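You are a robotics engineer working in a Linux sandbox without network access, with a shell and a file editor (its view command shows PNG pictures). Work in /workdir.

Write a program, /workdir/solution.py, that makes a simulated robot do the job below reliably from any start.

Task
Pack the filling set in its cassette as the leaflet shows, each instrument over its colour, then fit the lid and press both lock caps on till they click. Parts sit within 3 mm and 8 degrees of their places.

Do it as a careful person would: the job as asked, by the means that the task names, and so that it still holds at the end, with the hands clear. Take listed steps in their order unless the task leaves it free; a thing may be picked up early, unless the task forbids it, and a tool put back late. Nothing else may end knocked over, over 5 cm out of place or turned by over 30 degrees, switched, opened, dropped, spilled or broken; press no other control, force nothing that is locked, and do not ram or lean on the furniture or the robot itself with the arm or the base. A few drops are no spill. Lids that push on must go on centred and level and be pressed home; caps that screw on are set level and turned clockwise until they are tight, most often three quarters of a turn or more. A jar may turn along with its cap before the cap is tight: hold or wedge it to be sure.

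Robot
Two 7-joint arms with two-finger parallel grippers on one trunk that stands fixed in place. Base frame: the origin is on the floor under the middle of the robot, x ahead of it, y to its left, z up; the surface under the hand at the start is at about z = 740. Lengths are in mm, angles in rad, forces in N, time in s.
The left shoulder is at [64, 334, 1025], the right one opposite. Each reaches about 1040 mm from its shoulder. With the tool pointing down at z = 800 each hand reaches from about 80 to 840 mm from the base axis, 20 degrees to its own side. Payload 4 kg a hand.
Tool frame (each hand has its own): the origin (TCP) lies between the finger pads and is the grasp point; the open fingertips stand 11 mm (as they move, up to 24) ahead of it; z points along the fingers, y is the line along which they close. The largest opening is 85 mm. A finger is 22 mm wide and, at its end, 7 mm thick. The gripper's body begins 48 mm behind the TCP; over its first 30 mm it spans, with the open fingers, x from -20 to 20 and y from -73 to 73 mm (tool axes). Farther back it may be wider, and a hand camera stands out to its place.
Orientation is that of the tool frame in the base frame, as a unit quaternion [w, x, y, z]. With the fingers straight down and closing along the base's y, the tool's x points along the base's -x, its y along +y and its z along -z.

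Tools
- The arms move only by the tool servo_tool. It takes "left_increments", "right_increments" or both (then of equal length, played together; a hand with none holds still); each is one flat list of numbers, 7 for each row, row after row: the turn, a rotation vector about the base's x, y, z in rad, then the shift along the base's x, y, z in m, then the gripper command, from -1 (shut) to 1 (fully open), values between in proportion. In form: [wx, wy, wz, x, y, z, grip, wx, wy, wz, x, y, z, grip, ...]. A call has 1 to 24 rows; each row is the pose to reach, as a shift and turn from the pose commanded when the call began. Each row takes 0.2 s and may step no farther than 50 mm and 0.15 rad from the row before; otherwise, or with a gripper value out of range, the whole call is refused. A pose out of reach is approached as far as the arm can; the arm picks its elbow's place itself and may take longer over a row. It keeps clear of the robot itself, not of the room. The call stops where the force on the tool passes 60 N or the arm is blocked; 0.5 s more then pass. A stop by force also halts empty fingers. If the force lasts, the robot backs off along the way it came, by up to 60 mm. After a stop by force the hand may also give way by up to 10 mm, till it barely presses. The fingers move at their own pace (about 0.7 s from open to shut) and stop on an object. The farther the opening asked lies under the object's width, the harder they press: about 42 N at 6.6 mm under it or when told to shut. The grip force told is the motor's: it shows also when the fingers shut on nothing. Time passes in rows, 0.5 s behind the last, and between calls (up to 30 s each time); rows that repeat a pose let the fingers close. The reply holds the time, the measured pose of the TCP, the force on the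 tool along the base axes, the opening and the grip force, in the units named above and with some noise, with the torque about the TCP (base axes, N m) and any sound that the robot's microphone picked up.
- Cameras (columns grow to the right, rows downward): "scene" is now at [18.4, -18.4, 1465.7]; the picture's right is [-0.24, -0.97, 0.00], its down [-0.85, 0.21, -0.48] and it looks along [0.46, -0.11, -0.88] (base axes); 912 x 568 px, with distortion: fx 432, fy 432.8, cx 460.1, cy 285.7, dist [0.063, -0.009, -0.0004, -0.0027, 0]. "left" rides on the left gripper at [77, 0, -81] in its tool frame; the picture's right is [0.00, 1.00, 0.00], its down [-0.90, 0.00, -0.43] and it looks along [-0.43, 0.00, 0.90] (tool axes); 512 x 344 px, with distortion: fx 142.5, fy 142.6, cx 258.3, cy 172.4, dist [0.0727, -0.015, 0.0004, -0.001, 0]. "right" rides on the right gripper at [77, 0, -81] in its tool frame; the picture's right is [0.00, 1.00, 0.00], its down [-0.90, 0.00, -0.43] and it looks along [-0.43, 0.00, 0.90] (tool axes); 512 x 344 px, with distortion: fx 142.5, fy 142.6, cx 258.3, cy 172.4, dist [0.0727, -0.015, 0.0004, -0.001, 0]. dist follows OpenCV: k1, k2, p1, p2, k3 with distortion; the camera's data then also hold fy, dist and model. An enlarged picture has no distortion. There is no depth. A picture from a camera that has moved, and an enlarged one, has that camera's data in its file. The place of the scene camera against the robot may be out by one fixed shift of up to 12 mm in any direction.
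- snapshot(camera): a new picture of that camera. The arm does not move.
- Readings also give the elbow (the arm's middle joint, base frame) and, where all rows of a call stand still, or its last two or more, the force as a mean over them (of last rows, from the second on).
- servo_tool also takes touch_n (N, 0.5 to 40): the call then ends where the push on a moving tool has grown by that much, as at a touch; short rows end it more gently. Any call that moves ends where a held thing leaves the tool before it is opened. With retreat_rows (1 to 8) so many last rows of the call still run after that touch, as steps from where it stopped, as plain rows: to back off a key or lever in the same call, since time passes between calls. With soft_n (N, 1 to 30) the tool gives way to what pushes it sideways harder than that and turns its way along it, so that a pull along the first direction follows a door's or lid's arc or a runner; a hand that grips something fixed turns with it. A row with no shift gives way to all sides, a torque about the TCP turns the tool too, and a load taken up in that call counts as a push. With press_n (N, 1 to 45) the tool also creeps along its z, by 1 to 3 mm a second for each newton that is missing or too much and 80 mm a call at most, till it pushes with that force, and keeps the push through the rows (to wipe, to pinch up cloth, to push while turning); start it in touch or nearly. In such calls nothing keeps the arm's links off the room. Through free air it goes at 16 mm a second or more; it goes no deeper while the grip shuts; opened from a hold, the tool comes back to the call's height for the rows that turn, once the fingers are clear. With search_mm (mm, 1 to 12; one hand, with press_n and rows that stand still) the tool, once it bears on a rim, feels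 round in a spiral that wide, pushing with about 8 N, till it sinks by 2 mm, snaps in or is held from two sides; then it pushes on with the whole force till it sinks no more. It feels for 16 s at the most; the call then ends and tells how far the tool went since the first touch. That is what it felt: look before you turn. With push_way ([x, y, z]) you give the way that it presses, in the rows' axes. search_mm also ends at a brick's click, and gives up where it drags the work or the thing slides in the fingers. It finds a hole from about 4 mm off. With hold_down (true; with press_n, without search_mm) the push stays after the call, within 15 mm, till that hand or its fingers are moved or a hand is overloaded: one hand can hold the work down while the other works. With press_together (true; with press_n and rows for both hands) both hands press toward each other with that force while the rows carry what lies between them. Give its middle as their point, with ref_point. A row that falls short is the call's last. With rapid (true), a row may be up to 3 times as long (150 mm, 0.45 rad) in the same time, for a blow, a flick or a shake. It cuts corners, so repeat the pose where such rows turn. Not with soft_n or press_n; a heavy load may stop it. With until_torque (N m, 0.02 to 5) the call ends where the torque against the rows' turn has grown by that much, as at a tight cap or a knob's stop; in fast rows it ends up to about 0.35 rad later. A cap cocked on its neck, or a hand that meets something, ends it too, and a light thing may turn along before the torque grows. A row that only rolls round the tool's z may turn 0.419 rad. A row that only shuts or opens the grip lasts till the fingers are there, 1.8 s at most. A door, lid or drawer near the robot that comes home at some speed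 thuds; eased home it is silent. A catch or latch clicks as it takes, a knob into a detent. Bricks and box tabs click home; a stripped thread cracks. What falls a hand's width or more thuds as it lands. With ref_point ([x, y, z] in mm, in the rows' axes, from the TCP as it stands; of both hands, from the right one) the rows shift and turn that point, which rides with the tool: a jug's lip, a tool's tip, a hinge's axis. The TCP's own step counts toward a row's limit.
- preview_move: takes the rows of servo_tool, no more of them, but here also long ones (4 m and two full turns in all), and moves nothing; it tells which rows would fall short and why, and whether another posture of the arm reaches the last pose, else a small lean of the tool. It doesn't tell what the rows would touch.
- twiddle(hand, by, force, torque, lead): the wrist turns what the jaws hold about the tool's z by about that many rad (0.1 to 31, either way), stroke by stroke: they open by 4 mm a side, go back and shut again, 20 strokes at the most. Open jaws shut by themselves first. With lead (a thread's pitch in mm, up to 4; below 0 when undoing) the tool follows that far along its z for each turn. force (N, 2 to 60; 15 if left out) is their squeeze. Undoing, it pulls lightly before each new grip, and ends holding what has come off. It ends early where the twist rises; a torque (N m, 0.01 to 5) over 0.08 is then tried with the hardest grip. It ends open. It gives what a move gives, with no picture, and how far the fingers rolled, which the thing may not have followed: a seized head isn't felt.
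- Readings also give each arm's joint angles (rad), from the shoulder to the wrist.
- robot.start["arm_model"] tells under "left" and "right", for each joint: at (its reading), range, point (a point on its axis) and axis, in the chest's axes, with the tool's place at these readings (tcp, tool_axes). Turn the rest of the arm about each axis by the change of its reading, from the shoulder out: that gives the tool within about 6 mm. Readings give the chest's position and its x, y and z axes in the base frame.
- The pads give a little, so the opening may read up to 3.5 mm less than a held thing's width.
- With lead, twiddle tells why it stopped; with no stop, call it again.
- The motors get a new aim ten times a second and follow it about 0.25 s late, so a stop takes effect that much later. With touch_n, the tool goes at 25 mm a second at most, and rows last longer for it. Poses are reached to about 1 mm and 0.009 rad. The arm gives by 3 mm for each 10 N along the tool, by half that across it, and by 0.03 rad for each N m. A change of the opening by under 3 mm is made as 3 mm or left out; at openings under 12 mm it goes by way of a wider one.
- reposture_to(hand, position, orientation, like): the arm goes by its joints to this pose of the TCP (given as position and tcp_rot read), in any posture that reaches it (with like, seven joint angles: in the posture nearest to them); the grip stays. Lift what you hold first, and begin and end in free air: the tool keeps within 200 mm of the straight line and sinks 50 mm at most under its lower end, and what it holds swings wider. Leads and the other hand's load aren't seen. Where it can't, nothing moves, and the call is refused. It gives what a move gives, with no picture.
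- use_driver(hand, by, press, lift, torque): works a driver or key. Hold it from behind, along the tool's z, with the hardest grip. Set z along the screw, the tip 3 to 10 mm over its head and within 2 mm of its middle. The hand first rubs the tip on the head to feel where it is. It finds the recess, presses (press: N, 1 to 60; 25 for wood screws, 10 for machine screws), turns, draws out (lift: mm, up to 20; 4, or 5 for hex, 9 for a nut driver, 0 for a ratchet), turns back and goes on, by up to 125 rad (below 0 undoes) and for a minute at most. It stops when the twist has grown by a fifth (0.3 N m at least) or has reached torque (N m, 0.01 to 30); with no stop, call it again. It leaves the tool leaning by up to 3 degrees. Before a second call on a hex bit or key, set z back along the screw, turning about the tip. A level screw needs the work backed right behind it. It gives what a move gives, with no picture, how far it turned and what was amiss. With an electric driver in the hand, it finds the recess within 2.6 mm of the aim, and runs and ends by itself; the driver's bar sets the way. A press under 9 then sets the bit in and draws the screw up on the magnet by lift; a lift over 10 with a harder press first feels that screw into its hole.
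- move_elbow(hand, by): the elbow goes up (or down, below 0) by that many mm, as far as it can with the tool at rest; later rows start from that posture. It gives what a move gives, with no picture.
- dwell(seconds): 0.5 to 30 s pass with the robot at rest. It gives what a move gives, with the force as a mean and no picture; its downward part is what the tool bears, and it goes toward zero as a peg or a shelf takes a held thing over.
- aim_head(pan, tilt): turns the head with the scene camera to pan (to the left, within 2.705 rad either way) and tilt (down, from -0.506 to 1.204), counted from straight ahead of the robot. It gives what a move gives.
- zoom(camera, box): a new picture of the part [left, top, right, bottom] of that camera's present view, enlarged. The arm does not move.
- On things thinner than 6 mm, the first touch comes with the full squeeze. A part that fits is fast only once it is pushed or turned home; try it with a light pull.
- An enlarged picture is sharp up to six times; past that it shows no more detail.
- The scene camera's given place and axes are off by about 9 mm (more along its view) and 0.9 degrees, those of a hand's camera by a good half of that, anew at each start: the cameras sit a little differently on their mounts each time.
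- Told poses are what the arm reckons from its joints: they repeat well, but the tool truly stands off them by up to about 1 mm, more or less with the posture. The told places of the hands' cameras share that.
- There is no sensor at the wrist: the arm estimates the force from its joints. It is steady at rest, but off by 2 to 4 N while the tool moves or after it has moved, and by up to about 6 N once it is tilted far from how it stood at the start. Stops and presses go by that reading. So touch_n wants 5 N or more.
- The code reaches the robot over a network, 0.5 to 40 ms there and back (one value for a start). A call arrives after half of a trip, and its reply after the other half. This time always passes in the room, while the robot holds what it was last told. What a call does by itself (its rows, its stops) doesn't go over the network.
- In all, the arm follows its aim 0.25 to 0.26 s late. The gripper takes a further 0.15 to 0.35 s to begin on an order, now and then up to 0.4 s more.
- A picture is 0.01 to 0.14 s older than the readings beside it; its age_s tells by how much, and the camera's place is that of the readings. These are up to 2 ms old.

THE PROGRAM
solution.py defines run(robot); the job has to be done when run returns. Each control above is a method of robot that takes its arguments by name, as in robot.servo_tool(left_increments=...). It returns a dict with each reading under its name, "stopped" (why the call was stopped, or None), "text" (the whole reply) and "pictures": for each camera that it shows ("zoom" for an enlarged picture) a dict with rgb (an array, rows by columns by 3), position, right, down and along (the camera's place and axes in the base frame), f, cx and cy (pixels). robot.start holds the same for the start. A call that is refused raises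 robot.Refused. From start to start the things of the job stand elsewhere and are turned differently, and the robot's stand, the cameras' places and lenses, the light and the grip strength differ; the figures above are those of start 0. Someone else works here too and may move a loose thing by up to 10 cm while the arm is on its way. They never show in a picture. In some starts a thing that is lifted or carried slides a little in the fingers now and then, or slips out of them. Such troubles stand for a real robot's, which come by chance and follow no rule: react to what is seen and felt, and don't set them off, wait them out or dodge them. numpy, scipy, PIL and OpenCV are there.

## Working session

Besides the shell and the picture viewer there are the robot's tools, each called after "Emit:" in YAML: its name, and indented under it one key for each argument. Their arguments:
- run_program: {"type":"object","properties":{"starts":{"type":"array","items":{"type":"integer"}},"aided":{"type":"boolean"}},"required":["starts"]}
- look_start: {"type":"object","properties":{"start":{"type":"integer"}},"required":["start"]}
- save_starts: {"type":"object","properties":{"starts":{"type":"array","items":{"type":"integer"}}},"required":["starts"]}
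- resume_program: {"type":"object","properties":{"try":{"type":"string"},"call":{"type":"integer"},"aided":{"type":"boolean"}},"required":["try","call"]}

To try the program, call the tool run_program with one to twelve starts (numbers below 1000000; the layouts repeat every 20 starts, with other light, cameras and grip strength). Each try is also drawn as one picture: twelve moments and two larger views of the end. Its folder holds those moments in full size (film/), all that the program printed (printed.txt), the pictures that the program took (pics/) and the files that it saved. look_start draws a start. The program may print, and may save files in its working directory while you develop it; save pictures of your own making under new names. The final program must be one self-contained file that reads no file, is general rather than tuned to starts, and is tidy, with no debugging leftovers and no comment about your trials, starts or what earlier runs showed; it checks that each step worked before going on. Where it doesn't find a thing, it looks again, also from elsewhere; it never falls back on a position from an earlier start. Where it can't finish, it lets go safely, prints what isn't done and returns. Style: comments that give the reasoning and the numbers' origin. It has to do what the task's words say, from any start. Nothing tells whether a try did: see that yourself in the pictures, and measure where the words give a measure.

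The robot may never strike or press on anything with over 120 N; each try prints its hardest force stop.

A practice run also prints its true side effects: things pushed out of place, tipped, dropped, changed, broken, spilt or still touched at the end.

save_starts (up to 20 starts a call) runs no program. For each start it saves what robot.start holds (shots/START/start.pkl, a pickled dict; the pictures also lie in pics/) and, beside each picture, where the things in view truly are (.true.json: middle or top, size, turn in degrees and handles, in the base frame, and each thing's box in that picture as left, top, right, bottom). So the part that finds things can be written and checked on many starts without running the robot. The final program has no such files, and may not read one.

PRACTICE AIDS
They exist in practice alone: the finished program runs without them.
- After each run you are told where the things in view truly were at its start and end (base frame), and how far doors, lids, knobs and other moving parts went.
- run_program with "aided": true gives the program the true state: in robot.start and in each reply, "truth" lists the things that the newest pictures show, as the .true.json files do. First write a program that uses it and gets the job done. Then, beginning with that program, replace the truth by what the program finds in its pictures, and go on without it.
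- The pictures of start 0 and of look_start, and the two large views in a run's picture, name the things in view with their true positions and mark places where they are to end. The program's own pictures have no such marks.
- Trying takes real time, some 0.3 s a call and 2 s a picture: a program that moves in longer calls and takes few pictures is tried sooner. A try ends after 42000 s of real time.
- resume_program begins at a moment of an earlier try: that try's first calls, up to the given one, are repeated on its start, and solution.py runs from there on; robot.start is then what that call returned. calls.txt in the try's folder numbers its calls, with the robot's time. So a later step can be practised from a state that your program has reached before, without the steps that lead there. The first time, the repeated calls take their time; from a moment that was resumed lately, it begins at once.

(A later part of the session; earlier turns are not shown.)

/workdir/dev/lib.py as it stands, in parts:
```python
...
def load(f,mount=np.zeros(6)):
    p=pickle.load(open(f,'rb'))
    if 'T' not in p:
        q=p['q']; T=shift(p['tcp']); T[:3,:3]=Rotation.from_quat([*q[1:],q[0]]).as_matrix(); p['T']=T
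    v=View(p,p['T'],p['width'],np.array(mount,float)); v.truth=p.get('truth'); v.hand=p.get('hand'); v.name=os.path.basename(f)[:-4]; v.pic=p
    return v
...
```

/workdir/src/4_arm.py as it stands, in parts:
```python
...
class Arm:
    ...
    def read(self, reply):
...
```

```bash
cd /workdir && ls && ls src dev runs && wc -l src/* dev/*.py && cat src/1_geometry.py src/2_parts.py
```

```text
dev
pics
runs
shots
solution.py
src
start0
t1.py
t2.py
t3.py
t4.py
t5.py
t6.py
t_true.py
dev:
aided.py
aided2.py
ba.pkl
ba5.pkl
base.py
cal010.pkl
cal11.py
cal5.py
collect.py
exp_base.py
lib.py
meas.py
mont.py
t2.py
t_cal.py
t_overlay.py

runs:
002_start11
003_start11
004_start11
005_start11
006_start11
007_start20
007_start22
007_start23
007_start24
007_start25
007_start26
008_start22
009_start11
010_start21
010_start28
010_start30
010_start32
010_start34
010_start35
010_start37
010_start39

src:
1_geometry.py
2_parts.py
3_vision.py
4_arm.py
  193 src/1_geometry.py
   66 src/2_parts.py
  232 src/3_vision.py
  112 src/4_arm.py
  114 dev/aided.py
  130 dev/aided2.py
   73 dev/base.py
    7 dev/cal11.py
    5 dev/cal5.py
   37 dev/collect.py
   61 dev/exp_base.py
   22 dev/lib.py
   79 dev/meas.py
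   12 dev/mont.py
    8 dev/t2.py
   16 dev/t_cal.py
   11 dev/t_overlay.py
 1178 total
"""Pack the filling set in its cassette, fit the lid and press on both lock caps.

Every part has a small model made of convex solids. The hand cameras find a part by the edges of its
model, and the same solids tell the planner where the fingers have room. Lengths are in mm, angles in
degrees, and poses are 4 x 4 matrices in the base frame unless a comment says otherwise.
"""
import itertools
from collections import namedtuple
from functools import cached_property, lru_cache

import cv2
import numpy as np
from scipy.spatial import ConvexHull
from scipy.spatial.transform import Rotation

X, Y, Z = np.eye(3)
SAME = np.eye(4)


# ---------------------------------------------------------------- poses

def shift(*offset):
    pose = np.eye(4)
    pose[:3, 3] = np.ravel(offset)
    return pose


def turn(axis, degrees):
    pose = np.eye(4)
    pose[:3, :3] = cv2.Rodrigues(np.radians(degrees) * np.asarray(axis, float))[0]
    return pose


def inverse(pose):
    return np.linalg.inv(pose)


def apply(pose, points):
    return np.asarray(points, float) @ pose[:3, :3].T + pose[:3, 3]


def nudged(pose, change):
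    """The pose after a shift (first three numbers) and a turn about its origin (last three)."""
    moved = turn(change[3:], 1) @ pose
    moved[:3, 3] = pose[:3, 3] + change[:3]
    return moved


def rotation_between(first, second):
    """The rotation vector, in degrees, that takes the first pose's axes to the second's."""
    return Rotation.from_matrix(second[:3, :3] @ first[:3, :3].T).as_rotvec(degrees=True)


def distance(first, second):
    return np.linalg.norm(first[:3, 3] - second[:3, 3])


def angle(first, second):
    """The angle between two directions."""
    return np.degrees(np.arctan2(np.linalg.norm(np.cross(first, second)), np.dot(first, second)))


def wrapped(degrees):
    return (degrees + 180) % 360 - 180


DOWN = turn(Y, 180)  # the tool pointing down, its camera on the robot's side


def heading(tool):
    """How far the tool is turned about the vertical from DOWN, whatever its lean."""
    _, _, z, w = Rotation.from_matrix((tool @ DOWN.T)[:3, :3]).as_quat()
    return np.degrees(2 * np.arctan2(z, w))


# ---------------------------------------------------------------- shapes

def rectangle(x, y, length, width):
    return np.array([[-1, -1], [1, -1], [1, 1], [-1, 1]]) * [length / 2, width / 2] + [x, y]


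def circle(radius, x=0.0, y=0.0):
    around = np.radians(np.arange(0, 360, 15))
    return radius * np.c_[np.cos(around), np.sin(around)] + [x, y]


def level(outline, *heights):
    """A flat outline at each of these heights: one gives a marking, two the corners of a prism."""
    return np.vstack([np.c_[outline, np.full(len(outline), z)] for z in heights])


def box(xs, ys, zs):
    return np.array(list(itertools.product(xs, ys, zs)), float)


MARKING, SLOT = -1, -2  # the owners of edges that belong to no solid


class Shape:
    """Convex solids and flat outlines on top of them, with points spread along all their edges.

    Slots are outlines, going counter-clockwise, that are darker inside. That tells their two sides apart.
    """

    def __init__(self, solids, markings=(), slots=(), pitch=3.0):
        self.corners = np.vstack(solids)
        self.planes, edges = [], []
        for index, corners in enumerate(solids):
            hull = ConvexHull(corners)
            self.planes.append(np.unique(hull.equations.round(6), axis=0))
            normals = hull.equations[:, :3]
            for face, neighbours in enumerate(hull.neighbors):
                for opposite, other in enumerate(neighbours):
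                    if other > face and normals[face] @ normals[other] < 0.9999:
                        ends = corners[np.delete(hull.simplices[face], opposite)]
                        edges.append((*ends, normals[face], normals[other], index))
        for kind, outlines in ((MARKING, markings), (SLOT, slots)):
            for outline in outlines:
                edges += [(a, b, Z, Z, kind) for a, b in zip(outline, np.roll(outline, 1, axis=0))]

        start, end, face_a, face_b, owner = map(np.array, zip(*edges))
        length = np.linalg.norm(end - start, axis=1)
        count = np.ceil(length / pitch).astype(int)
        edge = np.repeat(np.arange(len(edges)), count)
        share = np.concatenate([(np.arange(n) + 0.5) / n for n in count])
        self.points = start[edge] + share[:, None] * (end - start)[edge]
        self.tangents = ((end - start) / length[:, None])[edge]
        self.lengths = (length / count)[edge]
        self.faces = face_a[edge], face_b[edge]
        self.owner = owner[edge]
        # The facets of a round side (15 degrees apart) show as an edge only on the silhouette.
        self.crease = ((np.sum(face_a * face_b, axis=1) < 0.9) | (owner < 0))[edge]

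    def gap(self, points):
        """About how far the nearest of these points is from the solids; below 0 is inside."""
        return min((points @ p[:, :3].T + p[:, 3]).max(axis=1).min(initial=np.inf) for p in self.planes)

    def hides(self, points, eye, grow=0.0, owner=None):
        """Which points the solids, grown by that much, hide from the eye."""
        hidden = np.zeros(len(points), bool)
        for index, planes in enumerate(self.planes):
            at_point = points @ planes[:, :3].T + planes[:, 3] - grow
            at_eye = planes[:, :3] @ eye + planes[:, 3] - grow
            crossing = at_point / (at_point - at_eye + 1e-9)
            enter = np.where(at_point > 0, np.where(at_eye < 0, crossing, 2), 0).max(axis=1)
            leave = np.where((at_point <= 0) & (at_eye > 0), crossing, 1).min(axis=1)
            hidden |= (enter < leave) & (True if owner is None else owner != index)
        return hidden

    def seen_from(self, eye):
        """The indices of the edge points that show from this place in the shape's own frame."""
        front_a, front_b = (np.sum(face * (eye - self.points), axis=1) > 0 for face in self.faces)
        index = np.flatnonzero((front_a != front_b) | (front_a & self.crease))
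        lifted = self.points[index] + 0.2 * Z * (self.owner[index, None] < 0)
        return index[~self.hides(lifted, eye, 0.05, self.owner[index])]


# ---------------------------------------------------------------- the gripper
# Sizes beyond those of the data sheet were measured in the hand cameras' pictures.

CAMERA = shift(77, 0, -81)  # in the tool frame
WRIST = np.array([0, 0, -309.5])  # the point where the three wrist axes meet, in the tool frame


def fingertip(opening):
    """How far the fingertips stand ahead of the TCP: each finger swings on a link 57.5 long."""
    return np.sqrt(57.5 ** 2 - (opening / 2 - 5.6) ** 2) - 33


def pads(opening):
    """The two finger pads: 22 wide, 6.5 thick and 37.5 long, with corners of radius 3.5 at the tip."""
    tip, inner = fingertip(opening), opening / 2
    profile = ((11, 37.5), (11, 3.5), (10.5, 1.75), (9.25, 0.5), (7.5, 0))
    pad = np.vstack([box((-x, x), (inner, inner + 6.5), [tip - back]) for x, back in profile])
    return [pad, pad * [1, -1, 1]]


@lru_cache(maxsize=None)
def gripper(opening, with_camera=True):
    tip, inner = fingertip(opening), opening / 2
    link = np.vstack([box((-6.4, 6.4), (inner + 6, inner + 11.9), [tip - 4.6]),
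                      box((-6.4, 6.4), (inner + 6, inner + 13.8), [tip - 9.6]),
                      box((-6.4, 6.4), (inner + 6, inner + 15), [tip - 37])])
    knuckle = np.vstack([box((-11, 11), (inner + 2, inner + 15), [tip - 37]),
                         box((-19, 19), (inner, inner + 25), [tip - 52]),
                         box((-20, 20), (inner / 3, min(inner + 55, 73)), [-62])])
    body = level(circle(46), -72, -200)
    camera = box((40, 94), (-48, 48), (-78, -120))
    mirror = [1, -1, 1]
    solids = [*pads(opening), link, link * mirror, knuckle, knuckle * mirror, body]
    return Shape(solids + [camera] * with_camera, pitch=50)


# ---------------------------------------------------------------- the set
# Sizes were measured in the hand cameras' pictures, the seats read from the leaflet. The cassette's
# frame has its origin under the cassette's middle, on the board, with x away from the robot.

FLOOR, RIM, PIN_Y, TABLE = 2.5, 30.0, 111.0, -10.0
COLOURS = ("red", "orange", "yellow", "green", "blue", "purple")
FIELD_X = -75 + 24 * np.arange(6)


def cassette_shape():
    solids = [box((-93, 93), (-98, 98), (0, FLOOR))]
    for side in (1, -1):
        solids += [box((side * 92.5, side * 95), (-100, 100), (0, RIM)),
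                   box((-95, 95), (side * 97.5, side * 100), (0, RIM)),
                   box((-12, 12), (side * 99, side * 122), (RIM - 2.5, RIM)),
                   np.vstack([level(circle(4, 0, side * PIN_Y), RIM, 39),
                              level(circle(2.2, 0, side * PIN_Y), 42)])]
    fields = [level(rectangle(x, 0, 16, 56), FLOOR) for x in FIELD_X]
    slots = [level(rectangle(x, side * y, 21.7, 3.7), FLOOR)
             for x in (-70, -35, 0, 35) for y in (60, 72, 84) for side in (1, -1)]
    return Shape(solids, fields, slots, pitch=7)


def rack_shape():
    solids = [box((-72.9, 72.9), (-6, 6), (0, 8))]
    for x in (-48, -24, 0, 24, 48):
        solids.append(np.vstack([level(rectangle(x, 0, 13.8, 12), 7, 16), level(rectangle(x, 0, 9.8, 12), 19)]))
    for side in (1, -1):
        solids.append(np.vstack([box((side * 65.1, side * 73), (-6, 6), (0, 16)),
                                 box((side * 67.1, side * 73), (-6, 6), [19])]))
    return Shape(solids)


def instrument_shape(colour):
    """The handle's middle is the origin; the only tip of a single-ended instrument is at +x."""
    solids = [np.vstack([level(circle(4.5), -51, 51), level(circle(3), -57, 57)]), level(circle(1), 56, 65)]
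    if colour in ("green", "blue", "purple"):
        solids.append(level(circle(1), -56, -65))
    solids = [corners[:, [2, 0, 1]] for corners in solids]
    if colour == "red":
        solids.append(level(circle(9.5, 74), -1, 1))
    return Shape(solids)


def holder_shape():
    outline = np.vstack([rectangle(0, 0, 40, 15.5), rectangle(0, 0, 37.5, 18)])
    burs = [level(circle(1.2, x)[::4], 13, 25) for x in (-14, -7, 0, 7, 14)]
    return Shape([level(outline, 0, 14), *burs], pitch=2)


def lid_shape():
    solids = [box((-100, 100), (-95, 95), (0, 1.2)), box((-27, 27), (-6, 6), (1, 21)),
              box((99, 122), (-12, 12), (0, 1.2)), box((-99, -122), (-12, 12), (0, 1.2))]
    slots = [level(rectangle(x, side * y, 3.8, 22), 1.2) for x in range(-84, 85, 12) for y in (14, 42, 70)
             for side in (1, -1) if y > 14 or abs(x) >= 48]
    return Shape(solids, slots=slots, pitch=11)


CASSETTE = cassette_shape()
RACK, HOLDER, LID = rack_shape(), holder_shape(), lid_shape()
CARD = Shape([box((-18, 18), (-0.9, 0.9), (0, 24))], pitch=2)
POT = Shape([level(circle(11), 4.2, 24), np.vstack([level(circle(9.8), 0), level(circle(11), 1.3, 2.8), level(circle(9.8), 4)])],
            [level(circle(8.5), 24)])
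CAP = Shape([np.vstack([level(circle(9), 0, 14), level(circle(8), 15)])])
```

```bash
cd /workdir && cat src/3_vision.py src/4_arm.py
```

```text
# ---------------------------------------------------------------- seeing

def sample(image, pixels):
    """The image at these pixels (rows by columns by 2), interpolated."""
    return cv2.remap(image, pixels.astype(np.float32), None, cv2.INTER_LINEAR, borderMode=cv2.BORDER_REPLICATE)


def slopes(image):
    return [cv2.Scharr(image, cv2.CV_32F, dx, 1 - dx, scale=1 / 32) for dx in (1, 0)]


def edge_strength(gx, gy, nx, ny, faint):
    """From 0 to 1, how much the colour changes along the normal (nx, ny) and not across it."""
    across = np.linalg.norm(gx * nx + gy * ny, axis=-1)
    along = np.linalg.norm(gx * ny - gy * nx, axis=-1)
    contrast = np.maximum(across - 1.5 * along, 0)
    return contrast / (contrast + faint), across


class View:
    """An enlarged, and so undistorted, picture of a hand camera."""

    def __init__(self, picture, tool, opening, mount):
        self.rgb, self.focal = picture["rgb"], picture["f"]
        self.centre = np.array([picture["cx"], picture["cy"]])
        self.size = np.array(self.rgb.shape[1::-1])
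        self.tool, self.opening = tool, opening
        told = shift(picture["position"])
        told[:3, :3] = Rotation.from_matrix(np.c_[picture["right"], picture["down"], picture["along"]]).as_matrix()
        self.in_tool = inverse(tool) @ told
        self.remount(mount)
        # On a logarithmic scale an edge is as strong in the arm's shadow as in full light.
        self.tone = np.log(self.rgb.astype(np.float32) + 20)
        self.gx, self.gy = slopes(cv2.GaussianBlur(self.tone, (0, 0), 0.8))

    def remount(self, mount):
        """Correct the camera's told place by a shift and turn in the tool frame."""
        self.camera = self.tool @ nudged(self.in_tool, mount)
        self.eye = self.camera[:3, 3]

    def project(self, points):
        local = (points - self.eye) @ self.camera[:3, :3]
        return self.focal * local[..., :2] / np.maximum(local[..., 2:], 1) + self.centre

    def scale(self, point):
        """Pixels to the mm at that point."""
        return self.focal / max((point - self.eye) @ self.camera[:3, 2], 1)

    @cached_property
    def clear(self):
        """A picture of quarter size that is 1 where the fingers leave the view free, and 0 at its rim."""
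        u, v = np.meshgrid(*(np.arange(0, n + 4, 4) for n in self.size))
        rays = np.c_[(np.c_[u.ravel(), v.ravel()] - self.centre) / self.focal, np.ones(u.size)]
        return self.shows(apply(self.camera, 400 * rays)).reshape(u.shape).astype(np.float32)

    def shows(self, points, others=(), fingers=1.0):
        """Which points are in the picture and hidden by neither the fingers nor the other things."""
        pixels = self.project(points)
        shown = np.all((pixels > 3) & (pixels < self.size - 4), axis=1)
        for shape, pose, grow in [(gripper(round(self.opening), False), self.tool, fingers), *others]:
            back = inverse(pose)
            shown[shown] = ~shape.hides(apply(back, points[shown]), apply(back, self.eye), grow)
        return shown

    def edges(self, shape, pose, reach, others=(), fingers=1.0):
        """Pair each visible edge point of the shape with an edge of the picture at most reach pixels off."""
        index = shape.seen_from(apply(inverse(pose), self.eye))
        whole = shape.lengths[index].sum()
        index = index[self.shows(apply(pose, shape.points[index]), others, fingers)]
        if not len(index):
            return None
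        points = shape.points[index]
        pixels = self.project(apply(pose, points))
        run = self.project(apply(pose, points + shape.tangents[index])) - pixels
        normals = run[:, ::-1] * [-1, 1] / (np.linalg.norm(run, axis=1, keepdims=True) + 1e-9)
        steps = np.arange(-np.ceil(reach) - 0.5, np.ceil(reach) + 0.6, 0.5)
        line = pixels[:, None] + steps[:, None] * normals[:, None]
        gx, gy, (nx, ny) = sample(self.gx, line), sample(self.gy, line), normals.T[..., None, None]
        strength, slope = edge_strength(gx, gy, nx, ny, FAINT)
        strength *= (shape.owner[index, None] != SLOT) | (np.sum(gx * nx + gy * ny, axis=2) > 0)
        before, here, after = slope[:, :-2], slope[:, 1:-1], slope[:, 2:]
        peaks = (here >= before) & (here > after)
        merit = peaks * strength[:, 1:-1] * np.exp(-(steps[1:-1] / reach) ** 2)
        best = np.arange(len(index)), merit.argmax(axis=1)
        vertex = 0.25 * (before - after)[best] / np.minimum((before - 2 * here + after)[best], -1e-9)
        offsets = steps[1:-1][best[1]] + np.clip(vertex, -0.5, 0.5)
        weights = shape.lengths[index] * np.linalg.norm(run, axis=1) / self.scale(pose[:3, 3])
        return Edges(points, pixels + offsets[:, None] * normals, normals, weights, merit[best],
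                     shape.lengths[index].sum() / whole)

    def misfit(self, edges, pose):
        """The weighted distances in pixels between a shape's edges and their partners."""
        apart = np.sum((self.project(apply(pose, edges.points)) - edges.pixels) * edges.normals, axis=1)
        return apart * np.sqrt(edges.weights * edges.merits)


Edges = namedtuple("Edges", "points pixels normals weights merits share")
FAINT = 0.02  # the slope of an edge that counts by half: a step of about 5 % in brightness
ON_A_SURFACE = np.diag([10, 10, 0, 0, 0, 10.0])  # each row: a likely change of a pose, in mm and degrees
ANYHOW = np.diag([10, 10, 5, 8, 8, 10.0])


def improved(residuals, values):
    """One Gauss-Newton step, on values that are scaled to be about 1."""
    now = residuals(values)
    slope = np.array([residuals(values + step) - now for step in 1e-3 * np.eye(len(values))]).T / 1e-3
    return values - np.linalg.lstsq(slope, now, rcond=None)[0]


def refine(shape, start, views, freedom=ON_A_SURFACE, slack=1.5, others=()):
    """Fit a pose that is about slack mm off. Also tell, from 0 to 1, how well the worst view agrees."""
    values = np.zeros(len(freedom))
    for narrowing in (1, 1, 0.7, 0.5, 0.3, 0.2, 0):
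        pose = nudged(start, values @ freedom)
        pairs = [(view, view.edges(shape, pose, max(narrowing * slack * view.scale(pose[:3, 3]), 1.5), others))
                 for view in views]
        if any(edges is None for _, edges in pairs):
            return start, 0.0

        def residuals(trial):
            moved = nudged(start, trial @ freedom)
            return np.concatenate([trial] + [view.misfit(edges, moved) for view, edges in pairs])

        values = improved(residuals, values)
    # A sliver of a shape proves little, so less than a third of its edges counts in proportion.
    agreement = min(np.average(e.merits, weights=e.weights) * min(1, 3 * e.share) for _, e in pairs)
    return nudged(start, values @ freedom), agreement


def search(view, shape, rest, places, headings, count=4):
    """The likeliest poses of a shape that rests in a known way: rest gives its tilt and height.

    The picture is redrawn as a map of the level of each edge. There perspective is gone, and one
    outline, as seen from straight above, can be slid over all the places (x, y) at once.
    """
    index = shape.seen_from(apply(inverse(rest), rest[:3, 3] + 1e5 * Z))
    points, tangents = apply(rest, shape.points[index]), shape.tangents[index] @ rest[:3, :3].T
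    weights = shape.lengths[index] * np.linalg.norm(tangents[:, :2], axis=1)
    radius = np.linalg.norm(points[:, :2], axis=1).max()
    scale = view.scale(np.r_[np.median(places, axis=0), rest[2, 3]])
    cell = max(1.2 / scale, radius / 70, 0.4)
    border = int(radius / cell) + 2
    low = places.min(axis=0) - PLACE_PITCH
    inner = ((places.max(axis=0) + PLACE_PITCH - low) / cell).astype(int) + 1
    xs, ys = (low[k] + cell * np.arange(-border, inner[k] + border) for k in (0, 1))
    grid = np.stack(np.meshgrid(xs, ys, [0.0], indexing="ij"), axis=-1)[:, :, 0]

    tone = cv2.GaussianBlur(view.tone, (0, 0), 0.6 * cell * scale)
    heights = np.round(points[:, 2] / 1.5) * 1.5
    maps = {}
    for height in np.unique(heights):
        pixels = view.project(grid + height * Z)
        gy, gx = slopes(sample(tone, pixels))
        hidden = sample(view.clear, pixels / 4) < 0.5
        for k, across in enumerate(np.radians(np.arange(0, 180, 22.5) + 90)):
            strength, _ = edge_strength(gx, gy, np.float32(np.cos(across)), np.float32(np.sin(across)), 1.5 * FAINT)
            maps[height, k] = np.where(hidden, np.float32(0.25), strength)  # neither for nor against

    best, best_heading = np.zeros(inner, np.float32), np.zeros(inner)
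    for about in np.arange(*headings, np.degrees(2 * cell / radius)):
        spin = turn(Z, about)
        cells = np.round(apply(spin, points)[:, :2] / cell).astype(int) + border
        directions = np.round((np.degrees(np.arctan2(tangents[:, 1], tangents[:, 0])) + about) / 22.5) % 8
        score = np.zeros(inner, np.float32)
        for (i, j), height, k, weight in zip(cells, heights, directions, weights):
            score += np.float32(weight) * maps[height, k][i:i + inner[0], j:j + inner[1]]
        best_heading[score > best] = about
        best = np.maximum(best, score)

    allowed = np.zeros(inner, np.uint8)
    allowed[tuple(((places - low) / cell).astype(int).T)] = 1
    best *= cv2.dilate(allowed, np.ones((int(2 * PLACE_PITCH / cell) | 1,) * 2, np.uint8))
    poses = []
    while len(poses) < count and best.max() > 0.25 * weights.sum():
        i, j = np.unravel_index(best.argmax(), best.shape)
        poses.append(shift(*(low + cell * np.array([i, j])), 0) @ turn(Z, best_heading[i, j]) @ rest)
        cv2.circle(best, (int(j), int(i)), int(7 / cell), 0, -1)
    return poses


PLACE_PITCH = 2.5


def places_around(point, xs, ys):
    """A grid of places (x, y) to search, within these limits about a point."""
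    grid = np.meshgrid(np.arange(*xs, PLACE_PITCH), np.arange(*ys, PLACE_PITCH))
    return np.stack(grid, axis=-1).reshape(-1, 2) + point[:2]


def find_cassette(view, near, span, turned):
    """The cassette as this view shows it, within span mm and turned degrees of a pose; else None."""
    places = places_around(near[:3, 3], (-span, span), (-span, span))
    guesses = search(view, CASSETTE, shift(-near[:3, 3] * [1, 1, 0]) @ near, places, (-turned, turned), 3)
    fits = [refine(CASSETTE, guess, [view], ANYHOW, slack=5) for guess in guesses]
    pose, agreement = max(fits, key=lambda fit: fit[1], default=(None, 0))
    return pose if agreement > 0.62 else None


def calibrate(views, cassette):
    """The error of a hand camera's told mount, and the cassette's pose, from views of the cassette.

    Views from opposite sides fix everything but the camera's height on the tool, which looks the same
    as the cassette's height. The fingertips, which show in the same pictures, settle that.
    """
    pairs = []
    for view in views:
        seen = find_cassette(view, cassette, 20, 4)
        if seen is None:
            return None
        pairs.append((view, view.edges(CASSETTE, seen, 1.5)))

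    def unpacked(values, rise=0.0):
        for view in views:
            view.remount(np.r_[values[:2], rise, values[2:5]])
        return nudged(cassette, np.r_[values[5:8] - rise * Z, 0, 0, values[8]])

    def residuals(values):
        pose = unpacked(values)
        return np.concatenate([values / 10] + [view.misfit(edges, pose) for view, edges in pairs])

    values = improved(residuals, improved(residuals, np.zeros(9)))
    tips = Shape(pads(views[0].opening), pitch=2)

    def finger_agreement(rise):
        unpacked(values, rise)
        found = [view.edges(tips, view.tool, 2, fingers=-0.3) for view in views]
        return sum(edges.merits @ edges.weights for edges in found if edges)

    rise = max(np.arange(-9, 9, 0.25), key=finger_agreement)
    return np.r_[values[:2], rise, values[2:5]], unpacked(values, rise)


# ---------------------------------------------------------------- moving

class Arm:
    """One arm with its gripper and camera."""

    def __init__(self, robot, side):
        self.robot, self.side = robot, side
        self.outward = 1 if side == "left" else -1
        self.read(robot.start)
        self.aim, self.asked = self.pose, 85.0  # the commanded pose and opening
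        model = robot.start["arm_model"][side]
        self.shoulder = np.add(robot.start["chest position"], [*model["point"][0][:2], 0])
        self.sense = -np.sign(np.dot(model["axis"][6], model["tool_axes"][2]))
        self.lens = robot.start["pictures"][side]
        axes = np.c_[self.lens["right"], self.lens["down"], self.lens["along"]]
        self.camera = CAMERA.copy()
        self.camera[:3, :3] = self.pose[:3, :3].T @ axes
        self.mount = np.zeros(6)

    def read(self, reply):
        w, x, y, z = reply[self.side + "_tcp_rot"]
        self.pose = shift(reply[self.side + "_position"])
        self.pose[:3, :3] = Rotation.from_quat([x, y, z, w]).as_matrix()
        self.opening = reply[self.side + "_width"]
        self.force = np.array(reply[self.side + "_wrist_force"])
        self.joints = reply[self.side + "_joint angles"]
        self.elbow = np.array(reply[self.side + "_elbow"])

    def to_wrist(self, pose):
        return apply(pose, WRIST) - self.shoulder

    def easy_heading(self, pose):
        """The heading at which the last joint is in the middle of its range, with the elbow on top."""
        x, y, _ = self.to_wrist(pose)
        return np.degrees(np.arctan2(y, x)) + 180

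    def within_reach(self, pose):
        """The pose, slid level toward or away from the shoulder till the arm is at ease."""
        wrist = self.to_wrist(pose)
        out = np.linalg.norm(wrist[:2])
        wanted = np.clip(out, 290, np.sqrt(705 ** 2 - wrist[2] ** 2))
        return shift(*(wrist[:2] * (wanted / out - 1)), 0) @ pose

    def play(self, poses, **options):
        """Send one call, and keep track of the pose that the robot takes as commanded."""
        rows = np.array([[*np.radians(rotation_between(self.aim, pose)), *(pose - self.aim)[:3, 3] / 1000,
                          np.clip(self.asked / 42.5 - 1, -1, 1)] for pose in poses])
        reply = self.robot.servo_tool(**{self.side + "_increments": rows.ravel().tolist()}, **options)
        self.read(reply)
        start, self.aim = self.aim, poses[-1]
        way = (self.aim - start)[:3, 3]
        if "row's line" in reply["text"] and way.any():
            self.aim = shift(way * ((self.pose - self.aim)[:3, 3] @ way) / (way @ way)) @ self.aim
        elif reply["stopped"] or "press_n" in options:
            self.aim = self.pose
        return reply

    def move(self, target, opening=None, step=45.0, **options):
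        """Go straight to a pose, turning the way that keeps the last joint in its range."""
        self.asked = self.asked if opening is None else opening
        start = self.aim
        now = self.easy_heading(start) + self.sense * np.degrees(self.joints[6])
        first = now + wrapped(heading(start) - now)
        last = self.easy_heading(target) + wrapped(heading(target) - self.easy_heading(target))
        upright = turn(Z, -first) @ start
        lean = rotation_between(upright, turn(Z, -last) @ target)
        # A row may turn by 0.15 rad, which is 8.6 degrees.
        count = int(max(distance(start, target) / step, (abs(last - first) + np.linalg.norm(lean)) / 8)) + 1
        poses = []
        for share in [*np.arange(1, count + 1) / count, 1, 1]:  # two more rows let the arm settle
            pose = turn(Z, first + share * (last - first)) @ turn(lean, share) @ upright
            pose[:3, 3] = (start + share * (target - start))[:3, 3]
            poses.append(pose)
        for begin in range(0, len(poses), 24):
            reply = self.play(poses[begin:begin + 24], **options)
            if reply["stopped"]:
                break
        return reply

    def travel(self, target, opening=None):
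        """A move through free air; tells whether the tool got there."""
        reply = self.move(target, opening)
        error = np.r_[(self.pose - self.aim)[:3, 3], rotation_between(self.aim, self.pose)]
        arrived = not reply["stopped"] and np.linalg.norm(error) < 3
        # The joints' steps leave 0.25 mm of scatter, so only a share of an error is taken as lasting.
        self.aim = nudged(self.aim, 0.3 * error) if arrived else self.pose
        sideways = np.cross(Z, self.to_wrist(self.pose))
        if abs((self.elbow - self.shoulder) @ sideways) > 90 * np.linalg.norm(sideways):
            self.read(self.robot.move_elbow(hand=self.side, by=150))  # keeps it off the side walls
        return arrived

    def grip(self, opening):
        self.asked = opening
        return self.play([self.aim])

    def look(self, points, margin=0.0):
        """An enlarged picture that holds these points with a margin in mm around them."""
        size = np.array(self.lens["rgb"].shape[1::-1])
        around = (np.reshape(points, (-1, 1, 3)) + box((-margin, margin), (-margin, margin), [0])).reshape(-1, 3)
        local = apply(inverse(self.pose @ self.camera), around)
        flat = np.clip(local[:, :2] / np.maximum(local[:, 2:], 1), -1.5, 1.5)
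        squared = np.sum(flat ** 2, axis=1, keepdims=True)
        k1, k2 = self.lens["dist"][:2]
        pixels = flat * (1 + k1 * squared + k2 * squared ** 2) * self.lens["f"] + [self.lens["cx"], self.lens["cy"]]
        # More than six times adds no detail; less than 1.4 times only adds the gripper and the room.
        half = size / 2 * np.clip((np.ptp(pixels, axis=0) / size).max(), 1 / 6, 1 / 1.4)
        middle = np.clip((pixels.min(axis=0) + pixels.max(axis=0)) / 2, half, size - half)
        corners = np.r_[middle - half, middle + half].round().astype(int).tolist()
        picture = self.robot.zoom(camera=self.side, box=corners)["pictures"]["zoom"]
        return View(picture, self.pose, self.opening, self.mount)
```

```bash
cd /workdir && cat dev/lib.py dev/collect.py dev/t_cal.py dev/t2.py
```

```text
import glob,pickle,os,time
exec(''.join(open(f).read() for f in sorted(glob.glob('/workdir/src/[0-9]_*.py'))))
np.set_printoptions(precision=2,suppress=True,linewidth=200)
def load(f,mount=np.zeros(6)):
    p=pickle.load(open(f,'rb'))
    if 'T' not in p:
        q=p['q']; T=shift(p['tcp']); T[:3,:3]=Rotation.from_quat([*q[1:],q[0]]).as_matrix(); p['T']=T
    v=View(p,p['T'],p['width'],np.array(mount,float)); v.truth=p.get('truth'); v.hand=p.get('hand'); v.name=os.path.basename(f)[:-4]; v.pic=p
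    return v
def draw(v,items,k=2,im=None):
    if im is None: im=cv2.resize(v.rgb,None,fx=k,fy=k,interpolation=cv2.INTER_CUBIC); im=(255*(im/255.)**.75).astype(np.uint8)
    for shape,pose,*col in items:
        i=shape.seen_from(apply(inverse(pose),v.eye)); P=apply(pose,shape.points[i]); T=shape.tangents[i]@pose[:3,:3].T*shape.lengths[i,None]*.25
        for a,b in zip(v.project(P-T),v.project(P+T)):
            if max(abs(a).max(),abs(b).max())<3000: cv2.line(im,tuple(((a+.5)*k*16-8).astype(int).tolist()),tuple(((b+.5)*k*16-8).astype(int).tolist()),col[0] if col else (255,0,0),1,cv2.LINE_AA,4)
    cv2.putText(im,v.name,(3,14),0,0.5,(255,255,0),1)
    return im
def sheet(ims,out,cols):
    H=max(i.shape[0] for i in ims);W=max(i.shape[1] for i in ims)
    rows=(len(ims)+cols-1)//cols; M=np.zeros((H*rows,W*cols,3),np.uint8)
    for k,i in enumerate(ims): M[k//cols*H:k//cols*H+i.shape[0],k%cols*W:k%cols*W+i.shape[1]]=i
    cv2.imwrite(out,M[...,::-1])
import pickle
def run(robot):
    A={s:Arm(robot,s) for s in('left','right')}
    tr=robot.start['truth']; n=[0]
    C=np.array([t for t in tr if 'cassette' in t['name']][0]['centre'])*[1,1,0]+[0,0,750]
    z0=robot.zoom
    class R:
        def __getattr__(s,k): return getattr(robot,k)
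        def zoom(s,**kw):
            o=z0(**kw); s.last=o; return o
    r=R()
    for a in A.values(): a.robot=r
    log=open('log.txt','w')
    def look(a,name,pts,m=0):
        a.look(pts,m); pic=dict(r.last['pictures']['zoom']); pic.update(T=a.pose,width=a.opening,hand=a.side,truth=r.last.get('truth'),C=C)
        pickle.dump(pic,open(f'{a.side[0]}_{name}.pkl','wb'))
        print(a.side,name,np.round(a.pose[:3,3]),np.round((a.pose-a.aim)[:3,3],1),a.joints,a.elbow,file=log)
    def park(a):
        P=shift(430,C[1]+a.outward*420,950); a.travel(P@turn(Z,a.easy_heading(P@DOWN))@DOWN,0)
    for a in A.values(): look(a,'start',box((300,750),(-200,150),[750]))
    for a in A.values(): a.travel(shift(0,0,0)@a.aim); park(a)
    pot=[t for t in tr if 'pot' in t['name']][0]
    for a in A.values():
        for k,(h,z) in enumerate([(180-a.outward*90,120),(180,170),(180+a.outward*90,120)]):
            if k==2: h=a.easy_heading(shift(C)@DOWN)+a.outward*120
            ok=a.travel(a.within_reach(shift(C+z*Z)@turn(Z,h)@DOWN),85)
            look(a,f'cal{k}',np.vstack([C+box((-95,95),(-100,100),[0]),apply(a.pose,box([11],(-50,50),(11,-15)))]))
        for k,y in enumerate([60,250]):
            P=C+[-70,a.outward*y,0]
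            a.travel(a.within_reach(shift(P+200*Z)@turn(Z,180-a.outward*90)@DOWN@shift(-57,0,0)))
            look(a,f'survey{k}',P+box((-200,190),(-140,140),[0]))
        if pot['tilt']>10 and (a.side=='left')==(pot['centre'][1]>0) :
            P=np.array(pot['centre'])
            for k,(h,off) in enumerate([(270,77),(270,0),(180,0),(90,0),(90,77)]):
                a.travel(a.within_reach(shift(P+90*Z)@turn(Z,h)@DOWN@shift(-off,0,0)),50)
                look(a,f'pot{k}',P,30)
        a.travel(shift(0,0,950-a.aim[2,3])@a.aim); park(a)
exec(open('/workdir/dev/lib.py').read())
out={}
for d in sorted(glob.glob('runs/010_*')):
    for h in 'lr':
        v=load(f'{d}/{h}_start.pkl'); C=v.pic['C']; t=time.time()
        ps=search(v,CASSETTE,shift(0,0,750),places_around(np.zeros(2),(300,850),(-300,300)),(-20,20),3)
        r=[refine(CASSETTE,p,[v],ANYHOW,4) for p in ps]; t1=time.time()-t
        p,q=max(r,key=lambda x:x[1])
        vs=[load(f'{d}/{h}_{k}.pkl') for k in ('cal0','cal1','cal2','survey0')]; t=time.time()
        res=calibrate(vs,shift(C+[3,-4,0]))
        if res is None: print(d,h,'fail'); continue
        m,c=res; out[d,h]=res
        for w in vs: w.remount(m)
        each=[refine(CASSETTE,c,[w]) for w in vs]
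        print(d[-2:],h,'start',np.round(p[:3,3]-C,0),[round(x[1],2) for x in r],f'{t1:.1f}s','| mount',m,'cass',c[:3,3]-C,round(rotation_between(SAME,c)[2],2),'each',[(round(distance(e,c),2),round(q,2)) for e,q in each],f'{time.time()-t:.1f}s')
pickle.dump(out,open('dev/cal010.pkl','wb'))
exec(open('/workdir/dev/lib.py').read())
ims=[]
for d,h in [('21','l'),('21','r'),('37','l'),('39','l'),('28','r')]:
    for k in ['cal0','cal1','cal2','survey0']:
        v=load(f'runs/010_start{d}/{h}_{k}.pkl'); C=v.pic['C']
        ps=search(v,CASSETTE,shift(0,0,750),places_around(C,(-20,20),(-20,20)),(-4,4),3)
        r=[refine(CASSETTE,p,[v],ANYHOW,5) for p in ps]
        print(d,h,k,[(np.round(p[:3,3]-C,1).tolist(),np.round(q[:3,3]-C,1).tolist(),round(float(a),2)) for p,(q,a) in zip(ps,r)][:2])
```

```bash
cd /workdir && sed -i 's/(np.sum(gx \* nx + gy \* ny, axis=2) > 0)/(np.sum(gx * nx + gy * ny, axis=2) < 0)/' src/3_vision.py && python dev/t2.py
```

```text
21 l cal0 [([0.7, -1.2, 0.0], [1.1, -2.6, -2.8], 0.36), ([0.7, 10.4, 0.0], [-0.6, 9.6, -3.0], 0.36)]
21 l cal1 [([-1.2, -1.2, 0.0], [-1.7, -3.4, -2.1], 0.33), ([-1.2, 6.6, 0.0], [-1.8, 9.0, -2.4], 0.35)]
21 l cal2 [([-5.1, 2.7, 0.0], [-4.5, 3.5, -2.0], 0.37), ([-3.1, -3.1, 0.0], [-4.0, -2.5, 1.6], 0.27)]
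21 l survey0 [([6.6, -1.2, 0.0], [5.9, -1.9, 2.0], 0.57), ([4.6, -7.0, 0.0], [3.5, -3.4, 9.2], 0.73)]
21 r cal0 [([8.5, -3.1, 0.0], [7.3, -3.2, -1.0], 0.39), ([8.5, 8.5, 0.0], [7.8, 8.8, -2.9], 0.3)]
21 r cal1 [([0.7, -8.9, 0.0], [-1.5, -7.4, -9.6], 0.71), ([2.7, -3.1, 0.0], [0.2, -4.7, -4.7], 0.44)]
21 r cal2 [([-3.1, 0.7, 0.0], [-5.0, 1.1, -5.5], 0.5), ([-3.1, -10.9, 0.0], [-4.9, -11.3, -2.6], 0.31)]
21 r survey0 [([4.6, -1.2, 0.0], [7.1, -3.3, -9.1], 0.78), ([6.6, -7.0, 0.0], [7.1, -3.2, -8.7], 0.78)]
37 l cal0 [([4.6, -7.0, 0.0], [3.4, -1.2, -5.0], 0.64), ([4.6, 0.7, 0.0], [3.5, -1.2, 2.5], 0.49)]
37 l cal1 [([4.6, 4.6, 0.0], [1.5, 3.3, -7.7], 0.8), ([2.7, -1.2, 0.0], [2.0, 2.4, -5.8], 0.62)]
37 l cal2 [([-1.2, 0.7, 0.0], [-2.5, 1.2, -7.1], 0.73), ([-1.2, 12.4, 0.0], [-2.3, 13.3, -1.6], 0.32)]
37 l survey0 [([2.7, -1.2, 0.0], [3.4, -1.7, -5.8], 0.76), ([0.7, -8.9, 0.0], [3.4, -12.7, -5.3], 0.54)]
39 l cal0 [([-3.1, 4.6, 0.0], [-3.3, 3.7, -3.3], 0.5), ([-3.1, -7.0, 0.0], [-3.9, -8.1, 1.2], 0.36)]
39 l cal1 [([-1.2, -3.1, 0.0], [-3.9, -4.2, -8.3], 0.8), ([-1.2, -10.9, 0.0], [-1.9, -11.5, 1.4], 0.35)]
39 l cal2 [([4.6, -3.1, 0.0], [3.8, -3.4, -6.6], 0.67), ([4.6, 8.5, 0.0], [3.8, 9.0, -2.6], 0.38)]
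39 l survey0 [([-5.1, 4.6, 0.0], [-3.7, 4.4, -8.5], 0.78), ([-5.1, -3.1, 0.0], [-3.8, -6.9, -8.6], 0.58)]
28 r cal0 [([-1.2, -3.1, 0.0], [-1.6, -3.0, -6.1], 0.83), ([-1.2, 6.6, 0.0], [-2.0, 9.2, -0.3], 0.37)]
28 r cal1 [([-3.1, 0.7, 0.0], [-4.7, 0.3, -6.4], 0.86), ([-3.1, -7.0, 0.0], [-1.5, -8.1, 3.5], 0.37)]
28 r cal2 [([-1.2, 2.7, 0.0], [-1.5, 2.9, -6.1], 0.85), ([-1.2, -7.0, 0.0], [-1.6, -9.3, -1.8], 0.38)]
28 r survey0 [([-5.1, -1.2, 0.0], [-2.8, -1.7, -6.7], 0.84), ([-3.1, 4.6, 0.0], [-3.7, 6.6, -0.6], 0.5)]
```

```bash
cd /workdir && cat > dev/t3.py <<'E'
exec(open('/workdir/dev/lib.py').read())
for d in sorted(glob.glob('runs/010_*')):
    v=load(f'{d}/l_start.pkl')
    for t in v.truth or []:
        if 'cassette' in t['name'] and 'lid' not in t['name']: print(d,t)
    print(v.in_tool[:3,3], v.focal, v.size)
E
python dev/t3.py; cat t_true.py; ls shots | head -30
```

```text
runs/010_start21 {'name': 'filling set cassette', 'centre': [474.0, -35.0, 771.0], 'size': [244.0, 190.0, 42.0], 'yaw': -90.0, 'tilt': 0, 'foot_top_z': [750.0, 792.0]}
[ 76.1   -0.25 -81.1 ] 343.0 [512 346]
runs/010_start28 {'name': 'filling set cassette', 'centre': [524.0, -85.0, 771.0], 'size': [244.0, 190.0, 42.0], 'yaw': -90.0, 'tilt': 0, 'foot_top_z': [750.0, 792.0]}
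[ 77.2  -0.3 -81. ] 332.2 [512 346]
runs/010_start30 {'name': 'filling set cassette', 'centre': [474.0, -35.0, 771.0], 'size': [244.0, 190.0, 42.0], 'yaw': -90.0, 'tilt': 0, 'foot_top_z': [750.0, 792.0]}
[ 77.1   -0.76 -81.4 ] 331.1 [512 346]
runs/010_start32 {'name': 'filling set cassette', 'centre': [474.0, -35.0, 771.0], 'size': [244.0, 190.0, 42.0], 'yaw': -90.0, 'tilt': 0, 'foot_top_z': [750.0, 792.0]}
[ 77.4  -0.5 -81.2] 233.4 [512 346]
runs/010_start34 {'name': 'filling set cassette', 'centre': [574.0, 15.0, 771.0], 'size': [244.0, 190.0, 42.0], 'yaw': -90.0, 'tilt': 0, 'foot_top_z': [750.0, 792.0]}
[ 76.5  -0.5 -81.4] 229.8 [512 346]
runs/010_start35 {'name': 'filling set cassette', 'centre': [474.0, -85.0, 771.0], 'size': [244.0, 190.0, 42.0], 'yaw': -90.0, 'tilt': 0, 'foot_top_z': [750.0, 792.0]}
[ 76.7   0.3 -81.3] 341.0 [512 346]
runs/010_start37 {'name': 'filling set cassette', 'centre': [574.0, -35.0, 771.0], 'size': [244.0, 190.0, 42.0], 'yaw': -90.0, 'tilt': 0, 'foot_top_z': [750.0, 792.0]}
[ 76.3  -0.3 -81.5] 324.6 [512 346]
runs/010_start39 {'name': 'filling set cassette', 'centre': [674.0, -35.0, 771.0], 'size': [244.0, 190.0, 42.0], 'yaw': -90.0, 'tilt': 0, 'foot_top_z': [750.0, 792.0]}
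[ 77.2   -0.75 -81.6 ] 319.0 [512 346]
import json,pickle
import numpy as np
for s in range(20):
    L=[];seen=set()
    for c in ['scene','left','right']:
        for t in json.load(open(f'shots/{s}/pics/000_{c}.true.json'))['things']:
            k=(t['name'],tuple(t['centre']))
            if k in seen: continue
            seen.add(k); L.append(t)
    d=pickle.load(open(f'shots/{s}/start.pkl','rb'))
    c=[t for t in L if 'cassette' in t['name']][0]
    o=np.array(c['centre'])*[1,1,0]
    P=d['pictures']
    print('---',s,'cass',c['centre'],c['yaw'],'scene',P['scene']['position'],P['scene']['f'],P['scene']['rgb'].shape[:2],'hand',P['left']['f'],P['right']['f'],P['left']['rgb'].shape[:2], P['left'].get('model'))
    out=[]
    for t in sorted(L,key=lambda t:t['name']):
        n=t['name'].split()[-1]
        if n in('cassette','board'): continue
        if 'handled' in t['name']:
            if abs(t['yaw']+90)<1: continue
        r=(np.array(t['centre'])-o).astype(int)
        out.append(f"{n}({r[0]},{r[1]},{r[2]}|{t['yaw']:.0f}{' tilt %s'%t['tilt'] if t['tilt'] else ''})")
    print('    ',' '.join(out))
0
1
10
11
12
13
14
15
16
17
18
19
2
3
4
5
6
7
8
9
```

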